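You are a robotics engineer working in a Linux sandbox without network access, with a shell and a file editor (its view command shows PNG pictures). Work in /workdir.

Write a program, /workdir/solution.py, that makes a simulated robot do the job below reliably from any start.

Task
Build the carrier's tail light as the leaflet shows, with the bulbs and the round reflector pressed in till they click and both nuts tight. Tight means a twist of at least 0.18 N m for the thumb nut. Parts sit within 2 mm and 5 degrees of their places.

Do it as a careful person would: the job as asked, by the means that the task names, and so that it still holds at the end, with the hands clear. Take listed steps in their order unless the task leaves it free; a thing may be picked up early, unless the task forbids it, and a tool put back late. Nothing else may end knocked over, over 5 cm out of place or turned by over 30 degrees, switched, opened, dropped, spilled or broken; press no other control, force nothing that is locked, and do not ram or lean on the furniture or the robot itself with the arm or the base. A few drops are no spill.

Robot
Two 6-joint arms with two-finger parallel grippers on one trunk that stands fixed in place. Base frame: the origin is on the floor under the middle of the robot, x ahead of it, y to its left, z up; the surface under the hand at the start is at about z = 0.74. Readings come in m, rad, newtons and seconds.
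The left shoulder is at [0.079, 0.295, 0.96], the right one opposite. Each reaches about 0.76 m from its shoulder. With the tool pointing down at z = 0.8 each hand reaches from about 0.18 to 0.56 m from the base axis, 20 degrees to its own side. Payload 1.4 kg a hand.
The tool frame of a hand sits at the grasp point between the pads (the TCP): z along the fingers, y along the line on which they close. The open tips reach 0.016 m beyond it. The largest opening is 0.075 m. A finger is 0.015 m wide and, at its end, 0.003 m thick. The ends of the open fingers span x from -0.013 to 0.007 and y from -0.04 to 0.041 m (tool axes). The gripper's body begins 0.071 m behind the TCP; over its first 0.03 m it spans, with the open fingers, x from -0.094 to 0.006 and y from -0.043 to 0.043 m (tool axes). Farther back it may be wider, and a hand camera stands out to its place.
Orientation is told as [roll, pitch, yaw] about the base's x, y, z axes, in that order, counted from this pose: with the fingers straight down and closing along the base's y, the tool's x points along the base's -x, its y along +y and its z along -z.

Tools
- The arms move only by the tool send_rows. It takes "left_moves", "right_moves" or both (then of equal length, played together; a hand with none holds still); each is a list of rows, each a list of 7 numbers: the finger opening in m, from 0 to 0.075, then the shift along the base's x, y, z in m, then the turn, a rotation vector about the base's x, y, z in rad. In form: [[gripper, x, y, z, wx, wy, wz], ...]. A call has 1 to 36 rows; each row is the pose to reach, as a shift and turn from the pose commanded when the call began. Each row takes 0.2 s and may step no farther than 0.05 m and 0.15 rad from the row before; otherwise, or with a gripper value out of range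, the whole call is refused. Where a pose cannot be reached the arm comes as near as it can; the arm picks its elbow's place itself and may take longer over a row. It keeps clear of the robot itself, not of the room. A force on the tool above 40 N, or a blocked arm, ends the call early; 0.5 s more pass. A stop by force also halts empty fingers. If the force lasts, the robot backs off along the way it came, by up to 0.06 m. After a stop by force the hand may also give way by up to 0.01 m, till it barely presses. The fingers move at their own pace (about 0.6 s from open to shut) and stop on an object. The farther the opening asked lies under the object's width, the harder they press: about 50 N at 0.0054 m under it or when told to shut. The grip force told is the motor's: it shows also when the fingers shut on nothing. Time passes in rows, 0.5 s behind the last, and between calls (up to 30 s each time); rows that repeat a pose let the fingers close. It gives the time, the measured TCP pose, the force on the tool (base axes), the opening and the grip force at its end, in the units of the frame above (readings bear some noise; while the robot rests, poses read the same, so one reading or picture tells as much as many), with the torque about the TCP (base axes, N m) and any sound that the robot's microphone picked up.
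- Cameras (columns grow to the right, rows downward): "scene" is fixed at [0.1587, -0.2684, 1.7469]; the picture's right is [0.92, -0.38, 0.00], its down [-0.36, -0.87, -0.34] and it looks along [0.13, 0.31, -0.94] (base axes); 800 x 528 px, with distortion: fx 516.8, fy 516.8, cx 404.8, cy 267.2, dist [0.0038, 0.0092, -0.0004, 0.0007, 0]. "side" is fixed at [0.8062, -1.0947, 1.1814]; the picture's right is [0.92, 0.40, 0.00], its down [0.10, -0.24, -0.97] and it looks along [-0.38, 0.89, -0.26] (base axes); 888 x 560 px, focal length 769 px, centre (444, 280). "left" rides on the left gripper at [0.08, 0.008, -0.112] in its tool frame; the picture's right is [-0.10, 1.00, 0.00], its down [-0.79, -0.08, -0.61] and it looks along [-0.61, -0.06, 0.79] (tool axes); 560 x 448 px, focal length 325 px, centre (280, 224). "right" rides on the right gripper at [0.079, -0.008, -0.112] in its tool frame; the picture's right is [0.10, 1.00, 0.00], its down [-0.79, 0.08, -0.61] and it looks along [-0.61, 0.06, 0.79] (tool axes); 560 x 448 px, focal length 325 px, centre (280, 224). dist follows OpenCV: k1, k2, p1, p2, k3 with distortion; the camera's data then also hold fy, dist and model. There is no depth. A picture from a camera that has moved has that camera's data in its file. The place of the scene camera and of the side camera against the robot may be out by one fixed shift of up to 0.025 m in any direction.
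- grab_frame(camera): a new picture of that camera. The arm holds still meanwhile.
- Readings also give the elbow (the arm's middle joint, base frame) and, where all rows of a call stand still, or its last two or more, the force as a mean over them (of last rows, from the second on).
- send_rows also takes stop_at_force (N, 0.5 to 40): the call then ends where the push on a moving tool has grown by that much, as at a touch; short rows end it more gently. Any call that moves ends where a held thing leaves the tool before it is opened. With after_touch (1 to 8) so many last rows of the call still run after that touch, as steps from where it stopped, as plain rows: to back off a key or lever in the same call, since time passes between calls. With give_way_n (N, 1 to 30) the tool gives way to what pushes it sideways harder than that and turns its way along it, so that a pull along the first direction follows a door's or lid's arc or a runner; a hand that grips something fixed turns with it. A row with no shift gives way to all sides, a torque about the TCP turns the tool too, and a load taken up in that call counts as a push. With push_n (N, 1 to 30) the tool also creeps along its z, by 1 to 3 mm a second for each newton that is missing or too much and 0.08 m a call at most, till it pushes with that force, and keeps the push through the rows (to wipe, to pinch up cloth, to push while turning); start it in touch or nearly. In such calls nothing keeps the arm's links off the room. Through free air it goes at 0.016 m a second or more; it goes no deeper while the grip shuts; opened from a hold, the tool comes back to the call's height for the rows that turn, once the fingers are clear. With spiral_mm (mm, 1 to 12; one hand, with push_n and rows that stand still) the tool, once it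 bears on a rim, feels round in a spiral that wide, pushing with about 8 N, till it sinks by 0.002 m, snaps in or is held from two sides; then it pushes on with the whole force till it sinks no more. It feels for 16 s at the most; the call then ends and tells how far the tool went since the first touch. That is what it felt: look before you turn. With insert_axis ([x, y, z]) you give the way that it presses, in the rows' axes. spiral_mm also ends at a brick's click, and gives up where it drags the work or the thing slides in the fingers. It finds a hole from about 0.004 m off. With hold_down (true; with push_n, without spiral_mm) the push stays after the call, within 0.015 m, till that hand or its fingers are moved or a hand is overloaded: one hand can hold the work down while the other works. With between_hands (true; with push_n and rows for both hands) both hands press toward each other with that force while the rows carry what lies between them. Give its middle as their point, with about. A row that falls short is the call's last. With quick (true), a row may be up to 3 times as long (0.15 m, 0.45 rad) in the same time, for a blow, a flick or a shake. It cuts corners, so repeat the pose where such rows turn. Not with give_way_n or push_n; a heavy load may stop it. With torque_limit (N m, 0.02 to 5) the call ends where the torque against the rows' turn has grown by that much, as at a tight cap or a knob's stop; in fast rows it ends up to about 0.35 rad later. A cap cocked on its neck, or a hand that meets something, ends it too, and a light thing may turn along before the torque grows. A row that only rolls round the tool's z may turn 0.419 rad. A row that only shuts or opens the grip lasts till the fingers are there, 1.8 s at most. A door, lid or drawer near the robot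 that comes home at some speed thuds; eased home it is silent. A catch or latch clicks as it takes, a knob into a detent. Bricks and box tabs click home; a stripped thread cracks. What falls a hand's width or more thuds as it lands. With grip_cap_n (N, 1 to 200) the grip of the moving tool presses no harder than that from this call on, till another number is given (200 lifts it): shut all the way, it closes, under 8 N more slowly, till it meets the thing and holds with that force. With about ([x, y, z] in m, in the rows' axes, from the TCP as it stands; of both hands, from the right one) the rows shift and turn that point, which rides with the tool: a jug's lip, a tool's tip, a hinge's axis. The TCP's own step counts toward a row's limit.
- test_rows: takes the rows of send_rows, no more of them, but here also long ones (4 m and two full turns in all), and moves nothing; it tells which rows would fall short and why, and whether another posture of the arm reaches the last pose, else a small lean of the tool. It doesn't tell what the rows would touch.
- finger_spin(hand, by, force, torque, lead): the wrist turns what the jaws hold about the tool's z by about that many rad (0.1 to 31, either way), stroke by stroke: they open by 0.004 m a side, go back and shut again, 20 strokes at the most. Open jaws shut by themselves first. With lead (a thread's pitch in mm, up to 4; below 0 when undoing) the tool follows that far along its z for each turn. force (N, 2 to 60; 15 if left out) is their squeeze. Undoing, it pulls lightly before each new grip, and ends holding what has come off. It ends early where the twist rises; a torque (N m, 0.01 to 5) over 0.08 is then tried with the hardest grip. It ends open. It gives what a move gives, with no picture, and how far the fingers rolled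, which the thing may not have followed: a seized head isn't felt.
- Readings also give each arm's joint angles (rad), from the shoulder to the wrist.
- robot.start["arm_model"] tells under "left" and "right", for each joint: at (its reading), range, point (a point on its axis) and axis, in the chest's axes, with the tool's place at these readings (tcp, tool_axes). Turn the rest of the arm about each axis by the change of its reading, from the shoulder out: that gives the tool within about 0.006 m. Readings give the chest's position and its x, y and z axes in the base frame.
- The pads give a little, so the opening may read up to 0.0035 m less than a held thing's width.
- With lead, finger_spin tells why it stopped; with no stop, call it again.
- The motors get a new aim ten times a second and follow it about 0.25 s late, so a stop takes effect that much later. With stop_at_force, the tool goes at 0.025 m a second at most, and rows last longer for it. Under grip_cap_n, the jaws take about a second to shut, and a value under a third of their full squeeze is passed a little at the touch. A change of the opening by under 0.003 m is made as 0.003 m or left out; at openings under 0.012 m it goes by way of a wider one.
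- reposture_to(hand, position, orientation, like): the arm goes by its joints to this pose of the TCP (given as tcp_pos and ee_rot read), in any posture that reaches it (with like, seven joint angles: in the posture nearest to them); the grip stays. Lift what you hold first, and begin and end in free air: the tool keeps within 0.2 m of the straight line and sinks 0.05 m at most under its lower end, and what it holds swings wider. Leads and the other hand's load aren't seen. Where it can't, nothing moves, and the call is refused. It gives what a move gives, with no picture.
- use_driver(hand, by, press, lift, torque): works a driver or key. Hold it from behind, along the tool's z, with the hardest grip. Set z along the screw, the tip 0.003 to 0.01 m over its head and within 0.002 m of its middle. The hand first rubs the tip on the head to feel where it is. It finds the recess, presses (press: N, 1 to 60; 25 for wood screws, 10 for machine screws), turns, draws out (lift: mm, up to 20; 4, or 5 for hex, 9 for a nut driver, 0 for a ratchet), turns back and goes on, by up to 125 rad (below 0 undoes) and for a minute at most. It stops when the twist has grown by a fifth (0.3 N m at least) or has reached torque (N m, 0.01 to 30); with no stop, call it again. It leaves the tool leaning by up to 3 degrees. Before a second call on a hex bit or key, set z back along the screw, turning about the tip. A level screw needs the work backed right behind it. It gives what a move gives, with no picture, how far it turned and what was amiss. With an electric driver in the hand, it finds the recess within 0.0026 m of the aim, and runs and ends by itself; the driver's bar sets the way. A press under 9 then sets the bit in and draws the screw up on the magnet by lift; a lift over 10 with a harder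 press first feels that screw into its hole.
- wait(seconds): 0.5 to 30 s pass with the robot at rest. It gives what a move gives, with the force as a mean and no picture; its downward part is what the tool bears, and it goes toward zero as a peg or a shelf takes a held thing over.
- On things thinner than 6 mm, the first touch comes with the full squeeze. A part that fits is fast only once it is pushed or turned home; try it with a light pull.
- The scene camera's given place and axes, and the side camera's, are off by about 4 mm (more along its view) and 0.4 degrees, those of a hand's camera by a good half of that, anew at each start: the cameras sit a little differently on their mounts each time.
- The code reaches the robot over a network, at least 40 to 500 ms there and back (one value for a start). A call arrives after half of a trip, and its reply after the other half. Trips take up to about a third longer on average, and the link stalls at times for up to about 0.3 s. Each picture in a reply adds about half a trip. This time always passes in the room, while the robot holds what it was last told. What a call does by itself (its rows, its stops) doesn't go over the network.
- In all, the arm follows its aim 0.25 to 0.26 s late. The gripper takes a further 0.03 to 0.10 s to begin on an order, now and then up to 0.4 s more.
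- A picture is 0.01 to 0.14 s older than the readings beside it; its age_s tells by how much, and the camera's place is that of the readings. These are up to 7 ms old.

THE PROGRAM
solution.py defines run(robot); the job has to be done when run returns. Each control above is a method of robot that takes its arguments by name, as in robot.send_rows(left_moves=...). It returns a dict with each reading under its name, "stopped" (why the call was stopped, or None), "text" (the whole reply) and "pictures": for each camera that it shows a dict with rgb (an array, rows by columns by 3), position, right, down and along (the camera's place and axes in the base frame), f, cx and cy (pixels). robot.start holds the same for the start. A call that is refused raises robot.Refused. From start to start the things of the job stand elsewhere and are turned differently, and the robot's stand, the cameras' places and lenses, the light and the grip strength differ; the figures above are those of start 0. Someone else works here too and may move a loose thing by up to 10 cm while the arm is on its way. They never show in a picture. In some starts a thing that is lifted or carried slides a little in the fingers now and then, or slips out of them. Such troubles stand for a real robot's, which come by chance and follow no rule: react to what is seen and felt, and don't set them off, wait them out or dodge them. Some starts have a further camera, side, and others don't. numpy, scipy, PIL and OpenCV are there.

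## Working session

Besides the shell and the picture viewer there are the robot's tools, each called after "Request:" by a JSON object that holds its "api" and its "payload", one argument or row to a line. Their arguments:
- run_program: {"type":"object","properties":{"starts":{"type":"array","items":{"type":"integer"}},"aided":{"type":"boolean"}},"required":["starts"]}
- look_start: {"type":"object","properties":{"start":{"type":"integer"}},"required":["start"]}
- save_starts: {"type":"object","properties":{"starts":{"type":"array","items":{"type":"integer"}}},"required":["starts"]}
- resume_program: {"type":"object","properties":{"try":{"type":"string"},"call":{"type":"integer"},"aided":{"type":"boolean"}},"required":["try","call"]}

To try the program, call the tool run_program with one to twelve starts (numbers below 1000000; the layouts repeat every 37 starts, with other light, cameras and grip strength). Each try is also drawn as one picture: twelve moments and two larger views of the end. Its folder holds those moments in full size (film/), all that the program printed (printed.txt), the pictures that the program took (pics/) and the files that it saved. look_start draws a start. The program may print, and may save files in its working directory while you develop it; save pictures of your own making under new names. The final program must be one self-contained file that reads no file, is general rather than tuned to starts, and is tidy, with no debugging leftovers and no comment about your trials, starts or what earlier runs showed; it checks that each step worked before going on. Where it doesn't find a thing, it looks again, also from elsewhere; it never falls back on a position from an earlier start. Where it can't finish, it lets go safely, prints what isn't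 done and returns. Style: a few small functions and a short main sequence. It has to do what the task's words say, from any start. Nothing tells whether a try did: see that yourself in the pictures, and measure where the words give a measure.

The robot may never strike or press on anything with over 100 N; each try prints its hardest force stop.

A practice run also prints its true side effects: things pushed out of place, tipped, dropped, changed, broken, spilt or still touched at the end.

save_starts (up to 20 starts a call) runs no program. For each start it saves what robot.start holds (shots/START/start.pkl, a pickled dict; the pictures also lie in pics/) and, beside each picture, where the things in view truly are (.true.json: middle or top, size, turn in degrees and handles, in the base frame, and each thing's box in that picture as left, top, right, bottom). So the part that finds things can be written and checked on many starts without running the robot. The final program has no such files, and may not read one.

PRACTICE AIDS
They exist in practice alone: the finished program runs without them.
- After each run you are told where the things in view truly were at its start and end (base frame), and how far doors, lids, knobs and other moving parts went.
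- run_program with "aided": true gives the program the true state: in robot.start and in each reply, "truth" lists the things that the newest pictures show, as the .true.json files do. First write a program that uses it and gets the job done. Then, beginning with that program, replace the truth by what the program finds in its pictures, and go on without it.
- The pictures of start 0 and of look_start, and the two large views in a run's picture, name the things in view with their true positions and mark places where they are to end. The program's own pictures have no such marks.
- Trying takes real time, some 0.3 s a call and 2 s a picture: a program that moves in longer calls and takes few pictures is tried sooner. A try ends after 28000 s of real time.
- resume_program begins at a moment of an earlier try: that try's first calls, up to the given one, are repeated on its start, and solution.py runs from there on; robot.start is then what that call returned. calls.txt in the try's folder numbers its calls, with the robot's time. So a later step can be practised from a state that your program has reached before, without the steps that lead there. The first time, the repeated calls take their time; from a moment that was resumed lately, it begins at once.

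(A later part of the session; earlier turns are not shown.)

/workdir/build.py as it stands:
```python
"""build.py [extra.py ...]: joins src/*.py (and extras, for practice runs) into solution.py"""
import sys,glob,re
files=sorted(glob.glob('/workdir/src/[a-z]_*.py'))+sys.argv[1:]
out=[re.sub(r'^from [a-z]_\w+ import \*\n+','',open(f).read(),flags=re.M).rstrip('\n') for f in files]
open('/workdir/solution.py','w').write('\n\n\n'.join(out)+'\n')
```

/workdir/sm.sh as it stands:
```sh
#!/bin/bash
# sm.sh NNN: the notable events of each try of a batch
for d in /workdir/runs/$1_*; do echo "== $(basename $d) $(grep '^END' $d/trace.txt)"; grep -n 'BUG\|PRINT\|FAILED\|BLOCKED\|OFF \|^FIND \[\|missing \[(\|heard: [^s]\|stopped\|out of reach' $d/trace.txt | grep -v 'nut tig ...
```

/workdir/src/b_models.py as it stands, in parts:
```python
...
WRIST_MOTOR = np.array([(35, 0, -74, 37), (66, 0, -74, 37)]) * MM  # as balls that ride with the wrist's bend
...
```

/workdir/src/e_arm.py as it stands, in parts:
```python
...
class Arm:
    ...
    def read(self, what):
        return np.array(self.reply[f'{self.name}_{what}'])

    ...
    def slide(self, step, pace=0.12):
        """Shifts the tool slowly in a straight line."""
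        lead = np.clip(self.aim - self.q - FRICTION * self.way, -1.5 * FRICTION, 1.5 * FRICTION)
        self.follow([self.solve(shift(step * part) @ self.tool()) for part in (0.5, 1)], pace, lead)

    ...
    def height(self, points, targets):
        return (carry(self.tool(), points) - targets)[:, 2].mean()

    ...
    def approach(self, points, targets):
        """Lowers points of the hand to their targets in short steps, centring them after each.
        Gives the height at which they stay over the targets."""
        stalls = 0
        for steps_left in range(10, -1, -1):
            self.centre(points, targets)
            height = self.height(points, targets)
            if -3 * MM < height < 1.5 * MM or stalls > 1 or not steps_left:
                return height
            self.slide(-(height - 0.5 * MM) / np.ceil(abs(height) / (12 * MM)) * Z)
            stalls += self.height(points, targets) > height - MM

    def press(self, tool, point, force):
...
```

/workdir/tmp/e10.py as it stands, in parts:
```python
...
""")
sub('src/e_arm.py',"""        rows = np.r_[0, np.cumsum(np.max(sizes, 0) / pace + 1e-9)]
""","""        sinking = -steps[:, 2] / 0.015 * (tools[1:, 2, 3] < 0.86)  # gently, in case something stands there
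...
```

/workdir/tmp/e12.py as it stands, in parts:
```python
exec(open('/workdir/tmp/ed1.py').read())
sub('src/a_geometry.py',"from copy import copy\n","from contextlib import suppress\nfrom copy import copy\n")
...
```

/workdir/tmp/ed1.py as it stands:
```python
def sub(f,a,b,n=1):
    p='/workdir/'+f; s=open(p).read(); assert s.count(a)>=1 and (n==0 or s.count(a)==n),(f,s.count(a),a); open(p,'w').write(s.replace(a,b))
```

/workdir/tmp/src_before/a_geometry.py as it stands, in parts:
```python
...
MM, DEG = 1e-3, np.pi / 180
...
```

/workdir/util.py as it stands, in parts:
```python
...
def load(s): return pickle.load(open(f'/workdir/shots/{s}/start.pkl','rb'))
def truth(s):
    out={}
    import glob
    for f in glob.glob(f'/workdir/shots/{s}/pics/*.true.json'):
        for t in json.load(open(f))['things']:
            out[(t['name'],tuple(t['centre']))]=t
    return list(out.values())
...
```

```bash
cd /workdir && cat > tmp/e1.py <<'E'
exec(open('/workdir/tmp/ed1.py').read())
sub('src/e_arm.py', """            self.slide(-(height - 0.5 * MM) / np.ceil(abs(height) / (12 * MM)) * Z)
            stalls += self.height(points, targets) > height - MM
""", """            shares = np.ceil(height / (12 * MM)) if height > 0 else 3  # turning back, the arm overshoots
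            self.slide((0.5 * MM - height) / shares * Z)
            stalls += 0 < height - MM < self.height(points, targets)
""")
E
./py tmp/e1.py; cat src/d_finding.py | sed -n 1,196p; ls shots | tr '\n' ' '; ls shots/3/pics
```

```text
from c_vision import *


# ------------------------------------------------------------------ finding the loose parts

# The tilts (degrees) at which each kind of part can rest, on the flat or across the board's edge.
RESTS = {'cup': (0, 24, 72, 180), 'bulb': (0, 90), 'lens': (0, 14, 93, 180), 'nut': (0, 60, 90, 180),
         'reflector': (0, 25, 180), 'bezel': (-30, -12, 0, 12, 30)}
BEZEL_LEVELS = (BOARD, BEZEL_REST[2], SEATS['lens'][0][2] + SHAPES['lens'].height)
# Kind and colour in the order of the search: their number, and the circles (height, radius) that they show.
KIT = {('bezel', ''): (1, []),
       ('lens', 'red'): (3, [(48, 22.5)]), ('lens', 'orange'): (1, [(48, 22.5)]), ('lens', 'white'): (1, [(48, 22.5)]),
       ('reflector', 'red'): (1, [(17, 19)]), ('nut', 'brass'): (2, [(17, 12)]),
       ('bulb', 'white'): (5, [(10, 9.7), (27, 9.7)]), ('cup', 'chrome'): (5, [(22, 17), (14, 14)])}


def ramp(value, low, high):
    return np.clip((value - low) / (high - low), 0, 1)


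@lru_cache(maxsize=20)
def colour_cue(view, colour, radius):
    """For each pixel, how much it looks like part of a thing of this colour and size, from 0 to 1."""
    red, green, blue = np.moveaxis(view.smooth.astype(np.float32) + 5, -1, 0)
    redness, yellowness = 1 - green / red, 1 - blue / green
    if colour == 'red':
        return ramp(redness, 0.55, 0.65)
    if colour == 'orange':
        return ramp(yellowness, 0.5, 0.65) * ramp(redness, 0.2, 0.3) * ramp(redness, 0.7, 0.6)
    if colour == 'brass':
        return ramp(yellowness - redness, 0.12, 0.25) * ramp(redness, 0.45, 0.35) * ramp(redness, -0.12, -0.04)
    if colour == 'white':
        width = np.ones(int(3 * radius * view.f / max(view.eye[2] - BOARD, 0.12)), np.uint8)
        around = cv2.morphologyEx(np.where(view.open, blue, 260), cv2.MORPH_OPEN, np.outer(width, width))
        return ramp(blue / around, 1.07, 1.27) * ramp(yellowness, 0.22, 0.15)
    return ramp(redness, 0.55, 0.45)


def resting(kind, place, tilt, heading):
    """The part with its middle over the place and its lowest point as high as the place."""
    shape, pose = SHAPES[kind], turn(Z, heading) @ turn(Y, tilt)
    if kind == 'bezel':
        return Part(kind, shift(place + abs(np.sin(tilt)) * shape.width / 2 * Z) @ pose)
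    pose[:3, 3] = place - pose[:3, 2] * shape.height / 2
    pose[2, 3] = place[2] + (shape.section @ [np.sin(tilt), -np.cos(tilt)]).max()
    return Part(kind, pose)


def rests(part):
    """The ways in which the part may lie about where it is: in a seat, or on each of the levels there."""
    kind, place = part.kind, part.middle
    yield from (Part(kind, shift(seat)) for seat in SEATS[kind] if norm((place - seat)[:2]) < 0.02)
    under = FIXTURE_SOLIDS[distance(place * [1, 1, 0], FIXTURE_SOLIDS) < 0]
    levels = {*ground(place + ring_edge(0, 0, 0, 12 * MM)[:, :3]), *under[under[:, 2] > 0.01, 6]}
    tilts = RESTS[kind] + ((75, 105) if kind == 'bulb' and len(levels) > 1 else ())
    for level, tilt in itertools.product(BEZEL_LEVELS if kind == 'bezel' else levels, np.array(tilts) * DEG):
        if kind == 'bezel':
            headings = np.arctan2(*part.pose[1::-1, 0]) + np.arange(-4, 5) * DEG
        else:
            headings = np.linspace(0, 2 * np.pi, 1 + int(20 * np.sin(tilt) + 0.5), endpoint=False)
        yield from (resting(kind, np.r_[place[:2], level], tilt, heading) for heading in headings)


def rest_doubt(part):
    """How far a part that was guessed so may be off: hardly in tilt if it stands square."""
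    tilt = 1 if abs(part.axis[2]) > 0.995 else 5
    return doubt_of(np.array([3, 3, 0.5 + 0.4 * tilt]), np.array([tilt, tilt, 10]))


def worth(view, points):
    """How good the view is for each of these points; zero where it doesn't show them."""
    sight = view.eye - points
    return view.sees(points) * unit(sight)[..., 2] ** 2 / (norm(sight) + 0.1) ** 2


def best_views(views, place, solids, count=4):
    around = place + 15 * MM * np.array([0 * X, X, -X, Y, -Y])
    worths = [(worth(view, around) * ~hidden(around, view.eye, solids)).mean() for view in views]
    return [views[k] for k in np.argsort(worths)[::-1][:count] if worths[k] > 0.25 * max(worths)]


def likeness(part, views, offsets=np.zeros((1, 3)), solids=None, every=1):
    """How well the part's lines lie along the views' edges if it is shifted by each offset: the mean
    (up to 1), and the sum of what each point has over chance."""
    total, count = 0, 3
    for view in views:
        points, directions = (rows[::every] for rows in part.lines(view.eye))
        seen = slice(None) if solids is None else ~hidden(points, view.eye, solids)
        pixels, normals = view.project(points[seen], directions[seen])
        moved = pixels[:, None] + view.pixels(part.middle + offsets) - view.pixels(part.middle)
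        x, y = np.moveaxis(np.clip(moved + 0.5, 0, np.array(view.open.shape[::-1]) - 1).astype(int), -1, 0)
        total += (view.broad_edges if every > 1 else view.edges)[y, x, direction_index(normals)[:, None]].sum(0) / 100
        count += 0.8 * view.open[y, x].sum(0, dtype=int) + 0.2 * len(pixels)
    return total / count, total - 0.2 * count


def best_shifts(parts, views, offsets):
    """Each part shifted to where it fits the views best; the best first."""
    scores = np.array([likeness(part, views, offsets, every=2)[1] for part in parts])
    return [parts[k].at(shift(offsets[scores[k].argmax()]) @ parts[k].pose) for k in np.argsort(-scores.max(1))]


def colour_share(part, views):
    """How much of the part's coloured end has that colour in the views."""
    size = part.shape
    core = carry(part.pose, np.vstack([ring_edge(0, 0, z * size.height, size.radius / 2)[:, :3] for z in (0.6, 0.85)]))
    shares = [view.sample(colour_cue(view, part.colour, size.radius), view.pixels(core))[view.sees(core)] for view in views]
    return np.concatenate([[0], *shares]).mean()


def sunk(part):
    """Whether the part would be inside the board or something fixed on it."""
    low = part.middle[2] < 0.772 and part.kind not in ('bezel', 'reflector')
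    return low and distance(part.middle, FIXTURE_SOLIDS).min() < 5.5 * MM


def belief(part, views, solids=None):
    """How sure it is that the part lies so, up to 1, and the weight of that evidence."""
    colour = ramp(colour_share(part, views), -0.1, 0.4) if part.colour else 1
    return np.ravel(likeness(part, views, solids=solids)) * colour * (not sunk(part))


def identify(part, views, solids):
    """The belief in, and the pose of, the part as it fits best near where it is thought to be."""
    if part.kind != 'bezel':
        views = best_views(views, part.middle + part.shape.height / 2 * Z, solids)
        solids = solids[distance(part.middle, solids) < 0.09]
    if not views:
        return 0, part
    guesses, steps = [part, *(part.at(rest.pose) for rest in rests(part))], np.arange(-12, 13, 2) * MM
    guesses = [part, *best_shifts(guesses, views, grid(steps, steps, 0))[:6]]
    parts = [fit_part(guess, views, rest_doubt(guess), solids, (4, 3, 2, 2)) for guess in guesses]
    best = max(parts, key=lambda option: belief(option, views, solids)[1] * (1.3 if option.axis[2] > 0.997 else 1))
    return belief(best, views, solids)[0], best


def promise(kind, colour, places, views, known):
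    """For each place, how much the views show a round thing there, of this size and colour and not yet known."""
    around = np.arange(16) * np.pi / 8
    rays, ways = np.c_[np.cos(around), np.sin(around)], np.arange(16) % 8
    circles = np.array(KIT[kind, colour][1]) * MM
    rims, cores, weights = np.zeros((3, len(circles), len(places))) + np.array([0, 0, 0.5])[:, None, None]
    for view in views:
        new = view.open.copy()
        for part in known:
            view.blot(new, part.lines(view.eye)[0], 2)
        cue = cv2.blur(colour_cue(view, colour, SHAPES[kind].radius) * new, (7, 7))
        edges = cv2.GaussianBlur(view.broad_edges.astype(np.float32) * new[..., None], (0, 0), 1.0) / 100
        for k, (height, radius) in enumerate(circles):
            seen = view.sample(new, view.pixels(places + height * Z)) > 0
            points = places[seen] + height * Z
            pixels, weight = view.pixels(points)[:, None], worth(view, points)
            spokes = rays * (radius * view.f / norm(view.eye - points))[:, None, None]
            x, y = np.moveaxis(np.clip(pixels + spokes + 0.5, 0, np.array(new.shape[::-1]) - 1).astype(int), -1, 0)
            rims[k, seen] += weight * edges[y, x, ways].mean(1)
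            cores[k, seen] += weight * view.sample(cue, pixels + spokes[:, ::4] / 2).mean(1)
            weights[k, seen] += weight
    return (np.maximum(rims, 0) * cores / weights ** 2).max(0)


def apart(part, others):
    return all(distance(part.middle, np.array([other.solid()]))[0] > 4 * MM for other in others)


def search(kind, colour, places, views, known, tries):
    """The parts of one kind and colour that may lie at the places, with the belief in each; the surest first."""
    solids = np.array([*FIXTURE_SOLIDS, *(part.solid() for part in known)])
    if kind == 'bezel':
        xs, ys = np.arange(-0.17, 0.24, 0.004), np.arange(-0.14, 0.14, 0.004)
        views = sorted(views, key=lambda view: -worth(view, places[::50]).mean())[:6]
        guesses = [find_flat(kind, views, xs, ys, z, np.arange(-40, 41, 2)) for z in BEZEL_LEVELS]
        return [max((identify(guess, views, solids) for guess in guesses), key=lambda option: option[0])]
    hope, options, found = promise(kind, colour, places, views, known), [], []
    while len(options) < tries and hope.max() > 0.02:
        place = places[hope.argmax()]
        hope[norm(places - place) < 0.6 * SHAPES[kind].radius + 0.012] = 0
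        options.append(identify(replace(resting(kind, place, 0, 0), colour=colour), views, solids))
    for score, part in sorted(options, key=lambda option: -option[0]):
        if score > 0.15 and apart(part, known + [other for _, other in found]):
            found.append((score, part))
    return found


def find_flat(kind, views, xs, ys, z, turns):
    """The leaflet or the bezel, standing at one of these places and turns, fitted to the views."""
    options = []
    for spin in turn(Z, turns * DEG):
        places, score = grid(xs, ys, z), 0
        for view in views:
            points, directions = (rows[::4] for rows in Part(kind, shift(places.mean(0)) @ spin).lines(view.eye))
            ways = direction_index(view.project(points, directions)[1])
            score += sum(view.sample(view.broad_edges[..., k], view.pixels(places + point - places.mean(0))).astype(int)
                         for k, point in zip(ways, points))
        options.append((score.max(), shift(places[score.argmax()]) @ spin))
    guess = Part(kind, max(options, key=lambda option: option[0])[1])
    return fit_part(guess, views, doubt_of(np.array([5, 5, 1]), np.array([0.3, 0.3, 2])), FIXTURE_SOLIDS)
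0 1 10 11 12 13 14 15 16 17 18 19 2 20 21 22 23 24 25 26 27 28 29 3 30 31 32 33 34 35 36 37 38 39 4 5 6 7 8 9 000_left.json
000_left.png
000_left.true.json
000_right.json
000_right.png
000_right.true.json
000_scene.json
000_scene.png
000_scene.true.json
000_side.json
000_side.png
000_side.true.json
```

```bash
cd /workdir && ./py - <<'E'
import cv2,numpy as np,os
from util import load,truth
tiles=[]
for s in range(40):
    st=load(s); T=truth(s); o=np.array([t['centre'] for t in T if t['name']=='lens bezel'][0])*[1,1,0]-[.097,0,0]
    p=st['pictures']['scene']
    # rectify the leaflet's plane (foot about x=.23, leaning 60 deg)
    v,u=np.meshgrid(np.linspace(.36,-.04,200),np.linspace(.3,-.3,300),indexing='ij')
    P=o+np.stack([.22+v*.5,u,.746+v*.866],-1)-np.array(p['position'])
    z=P@np.array(p['along']); x=P@np.array(p['right'])/z*p['f']+p['cx']; y=P@np.array(p['down'])/z*p['f']+p['cy']
    im=cv2.remap(np.ascontiguousarray(p['rgb'][...,::-1]),x.astype('f4'),y.astype('f4'),cv2.INTER_CUBIC)
    cv2.putText(im,str(s),(2,14),0,.5,(0,255,255)); tiles.append(im)
cv2.imwrite('tmp/x.png',np.vstack([np.hstack(tiles[k:k+5]) for k in range(0,40,5)]))
E
```

```text
(no output)
```

View /workdir/tmp/x.png

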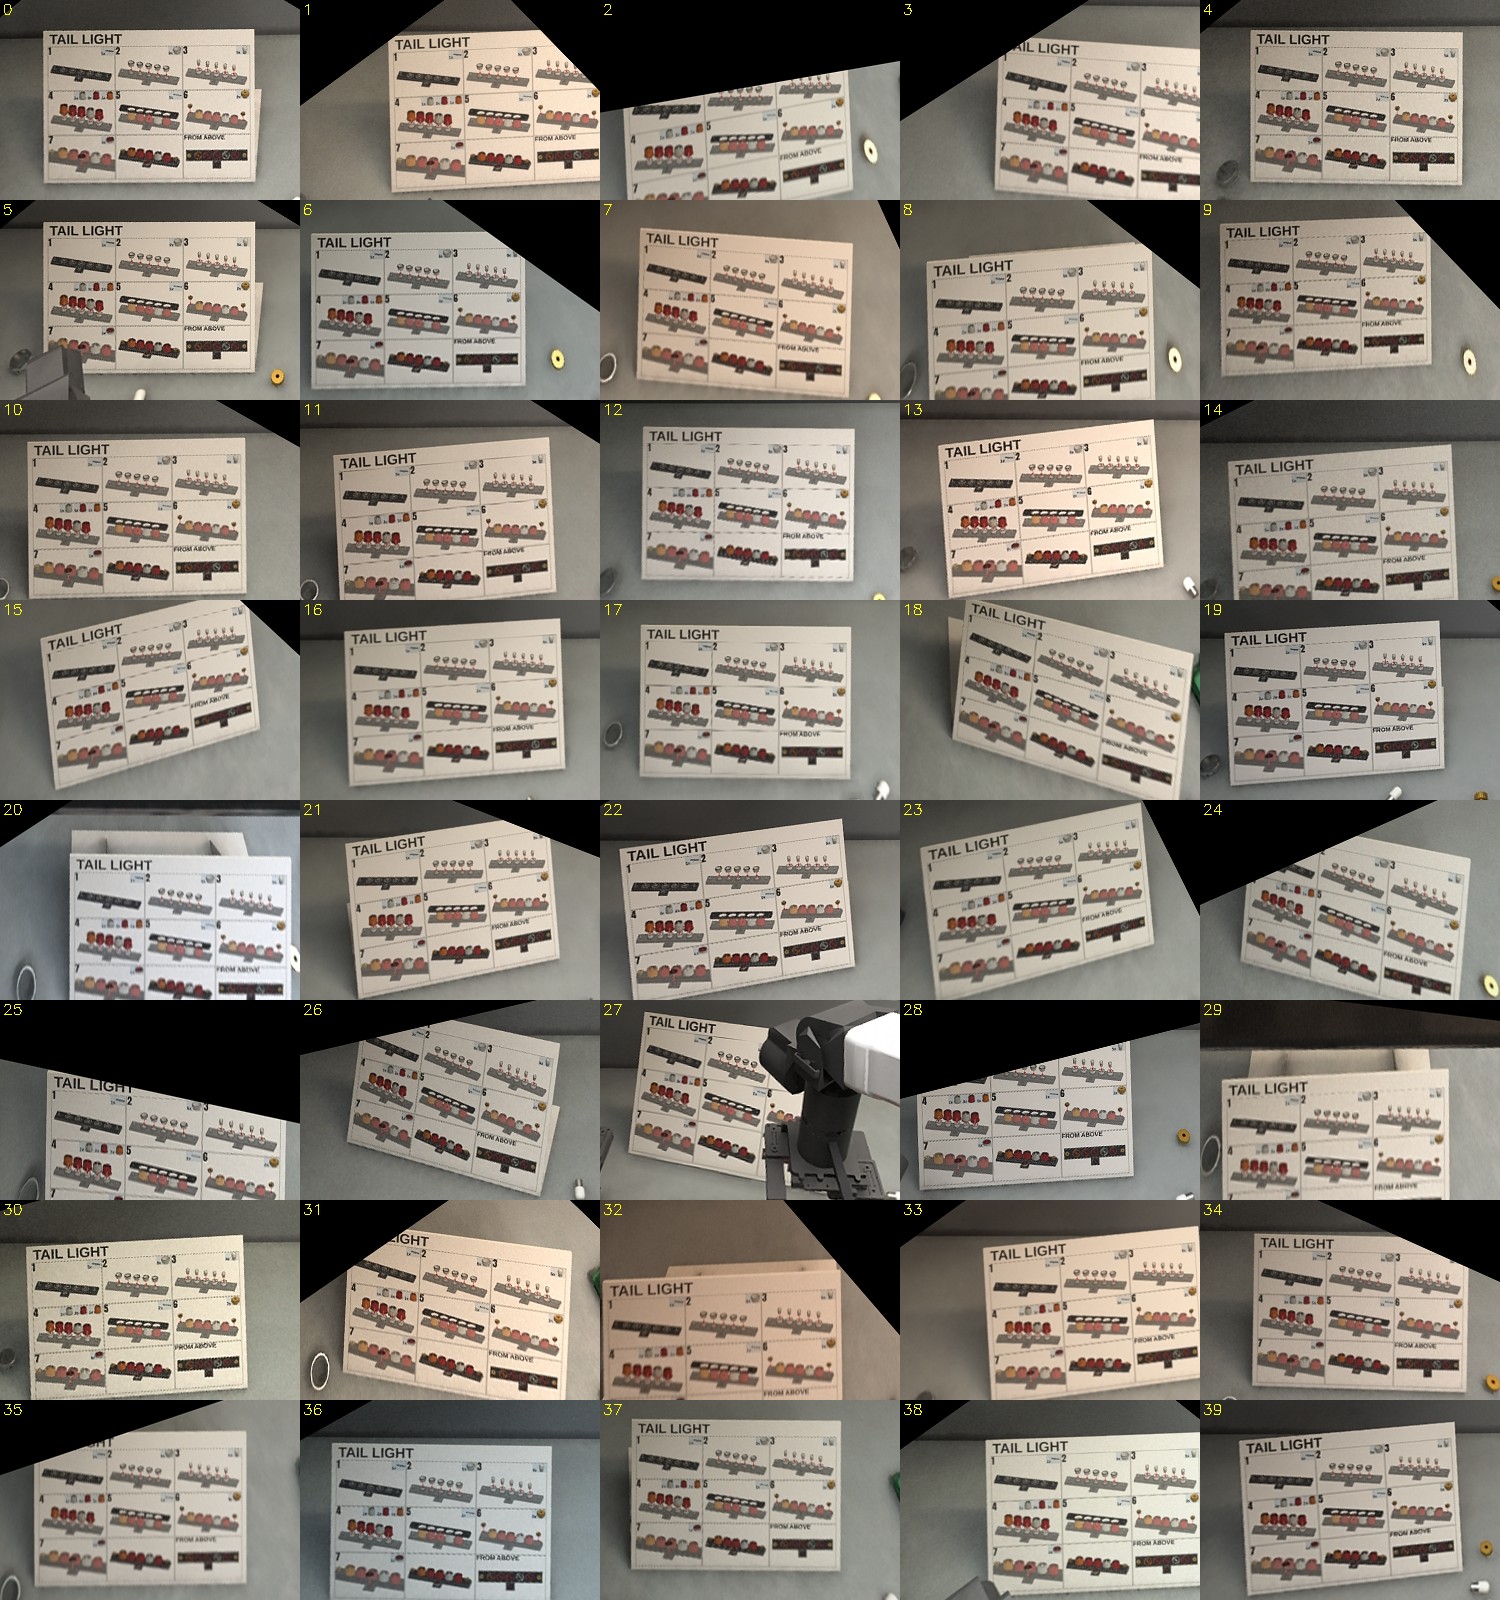

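```bash
cd /workdir
cat dev/short.py; ./snap.sh ctx11_a; ./py build.py dev/log.py dev/x.py dev/short.py
```

```text
LIMIT = 330
```

Request:
{"api": "run_program", "payload": {
  "starts": [86],
  "aided": true
}}

```text
start 86: the program ran to its end; ended at 454 s after 286 calls; force stops 0; side effects: none; picture: runs/038_start86/film.png
truly, at the start (base frame, m): reflector cup middle [0.539, 0.372, 0.76], turned 165.0 degrees; orange lens middle [0.255, 0.2, 0.773], turned 72.0 degrees; reflector cup middle [0.641, 0.346, 0.751], turned -79.0 degrees; red lens middle [0.282, 0.105, 0.773], turned -80.0 degrees; reflector cup middle [0.441, 0.372, 0.76], turned -90.0 degrees; red lens middle [0.253, -0.248, 0.773], turned -52.0 degrees; reflector cup middle [0.441, 0.304, 0.76], turned -90.0 degrees; white lens middle [0.246, 0.009, 0.773], turned -106.0 degrees; reflector cup middle [0.374, 0.309, 0.76], turned 164.0 degrees; red lens middle [0.251, 0.359, 0.773], turned 124.0 degrees; lens bezel middle [0.52, 0.07, 0.763], turned -90.0 degrees; push-fit bulb middle [0.49, -0.172, 0.758], turned 42.0 degrees; push-fit bulb middle [0.557, -0.14, 0.758], turned -8.0 degrees; push-fit bulb middle [0.45, -0.24, 0.767], turned -90.0 degrees; push-fit bulb middle [0.239, -0.125, 0.758], turned -97.0 degrees; push-fit bulb middle [0.302, -0.102, 0.758], turned -1.0 degrees
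truly, at the end (base frame, m): reflector cup middle [0.423, 0.014, 0.78], turned 125.0 degrees; orange lens middle [0.255, 0.2, 0.773], turned 72.0 degrees; reflector cup middle [0.423, -0.042, 0.78], turned -128.0 degrees; red lens middle [0.282, 0.105, 0.773], turned -80.0 degrees; reflector cup middle [0.424, 0.126, 0.78], turned -130.0 degrees; red lens middle [0.253, -0.248, 0.773], turned -52.0 degrees; reflector cup middle [0.423, 0.07, 0.78], turned -121.0 degrees; white lens middle [0.246, 0.009, 0.773], turned -106.0 degrees; reflector cup middle [0.423, 0.182, 0.78], turned 144.0 degrees; red lens middle [0.251, 0.359, 0.773], turned 124.0 degrees; lens bezel middle [0.52, 0.07, 0.763], turned -90.0 degrees; push-fit bulb middle [0.49, -0.172, 0.758], turned 42.0 degrees; push-fit bulb middle [0.557, -0.14, 0.759], turned -8.0 degrees; push-fit bulb middle [0.45, -0.24, 0.767], turned -90.0 degrees; push-fit bulb middle [0.239, -0.125, 0.758], turned -105.0 degrees; push-fit bulb middle [0.302, -0.102, 0.759], turned -1.0 degrees
time up
```

```bash
cd /workdir && ./sm.sh 038; ./py build.py dev/log.py dev/x.py; rm -rf runs/032_*/pics runs/033_*/pics runs/034_*/pics runs/035_*/pics
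```

```text
== 038_start86 END calls 286 cpu 35 real 359 MB 296
362:PRINT time up
```

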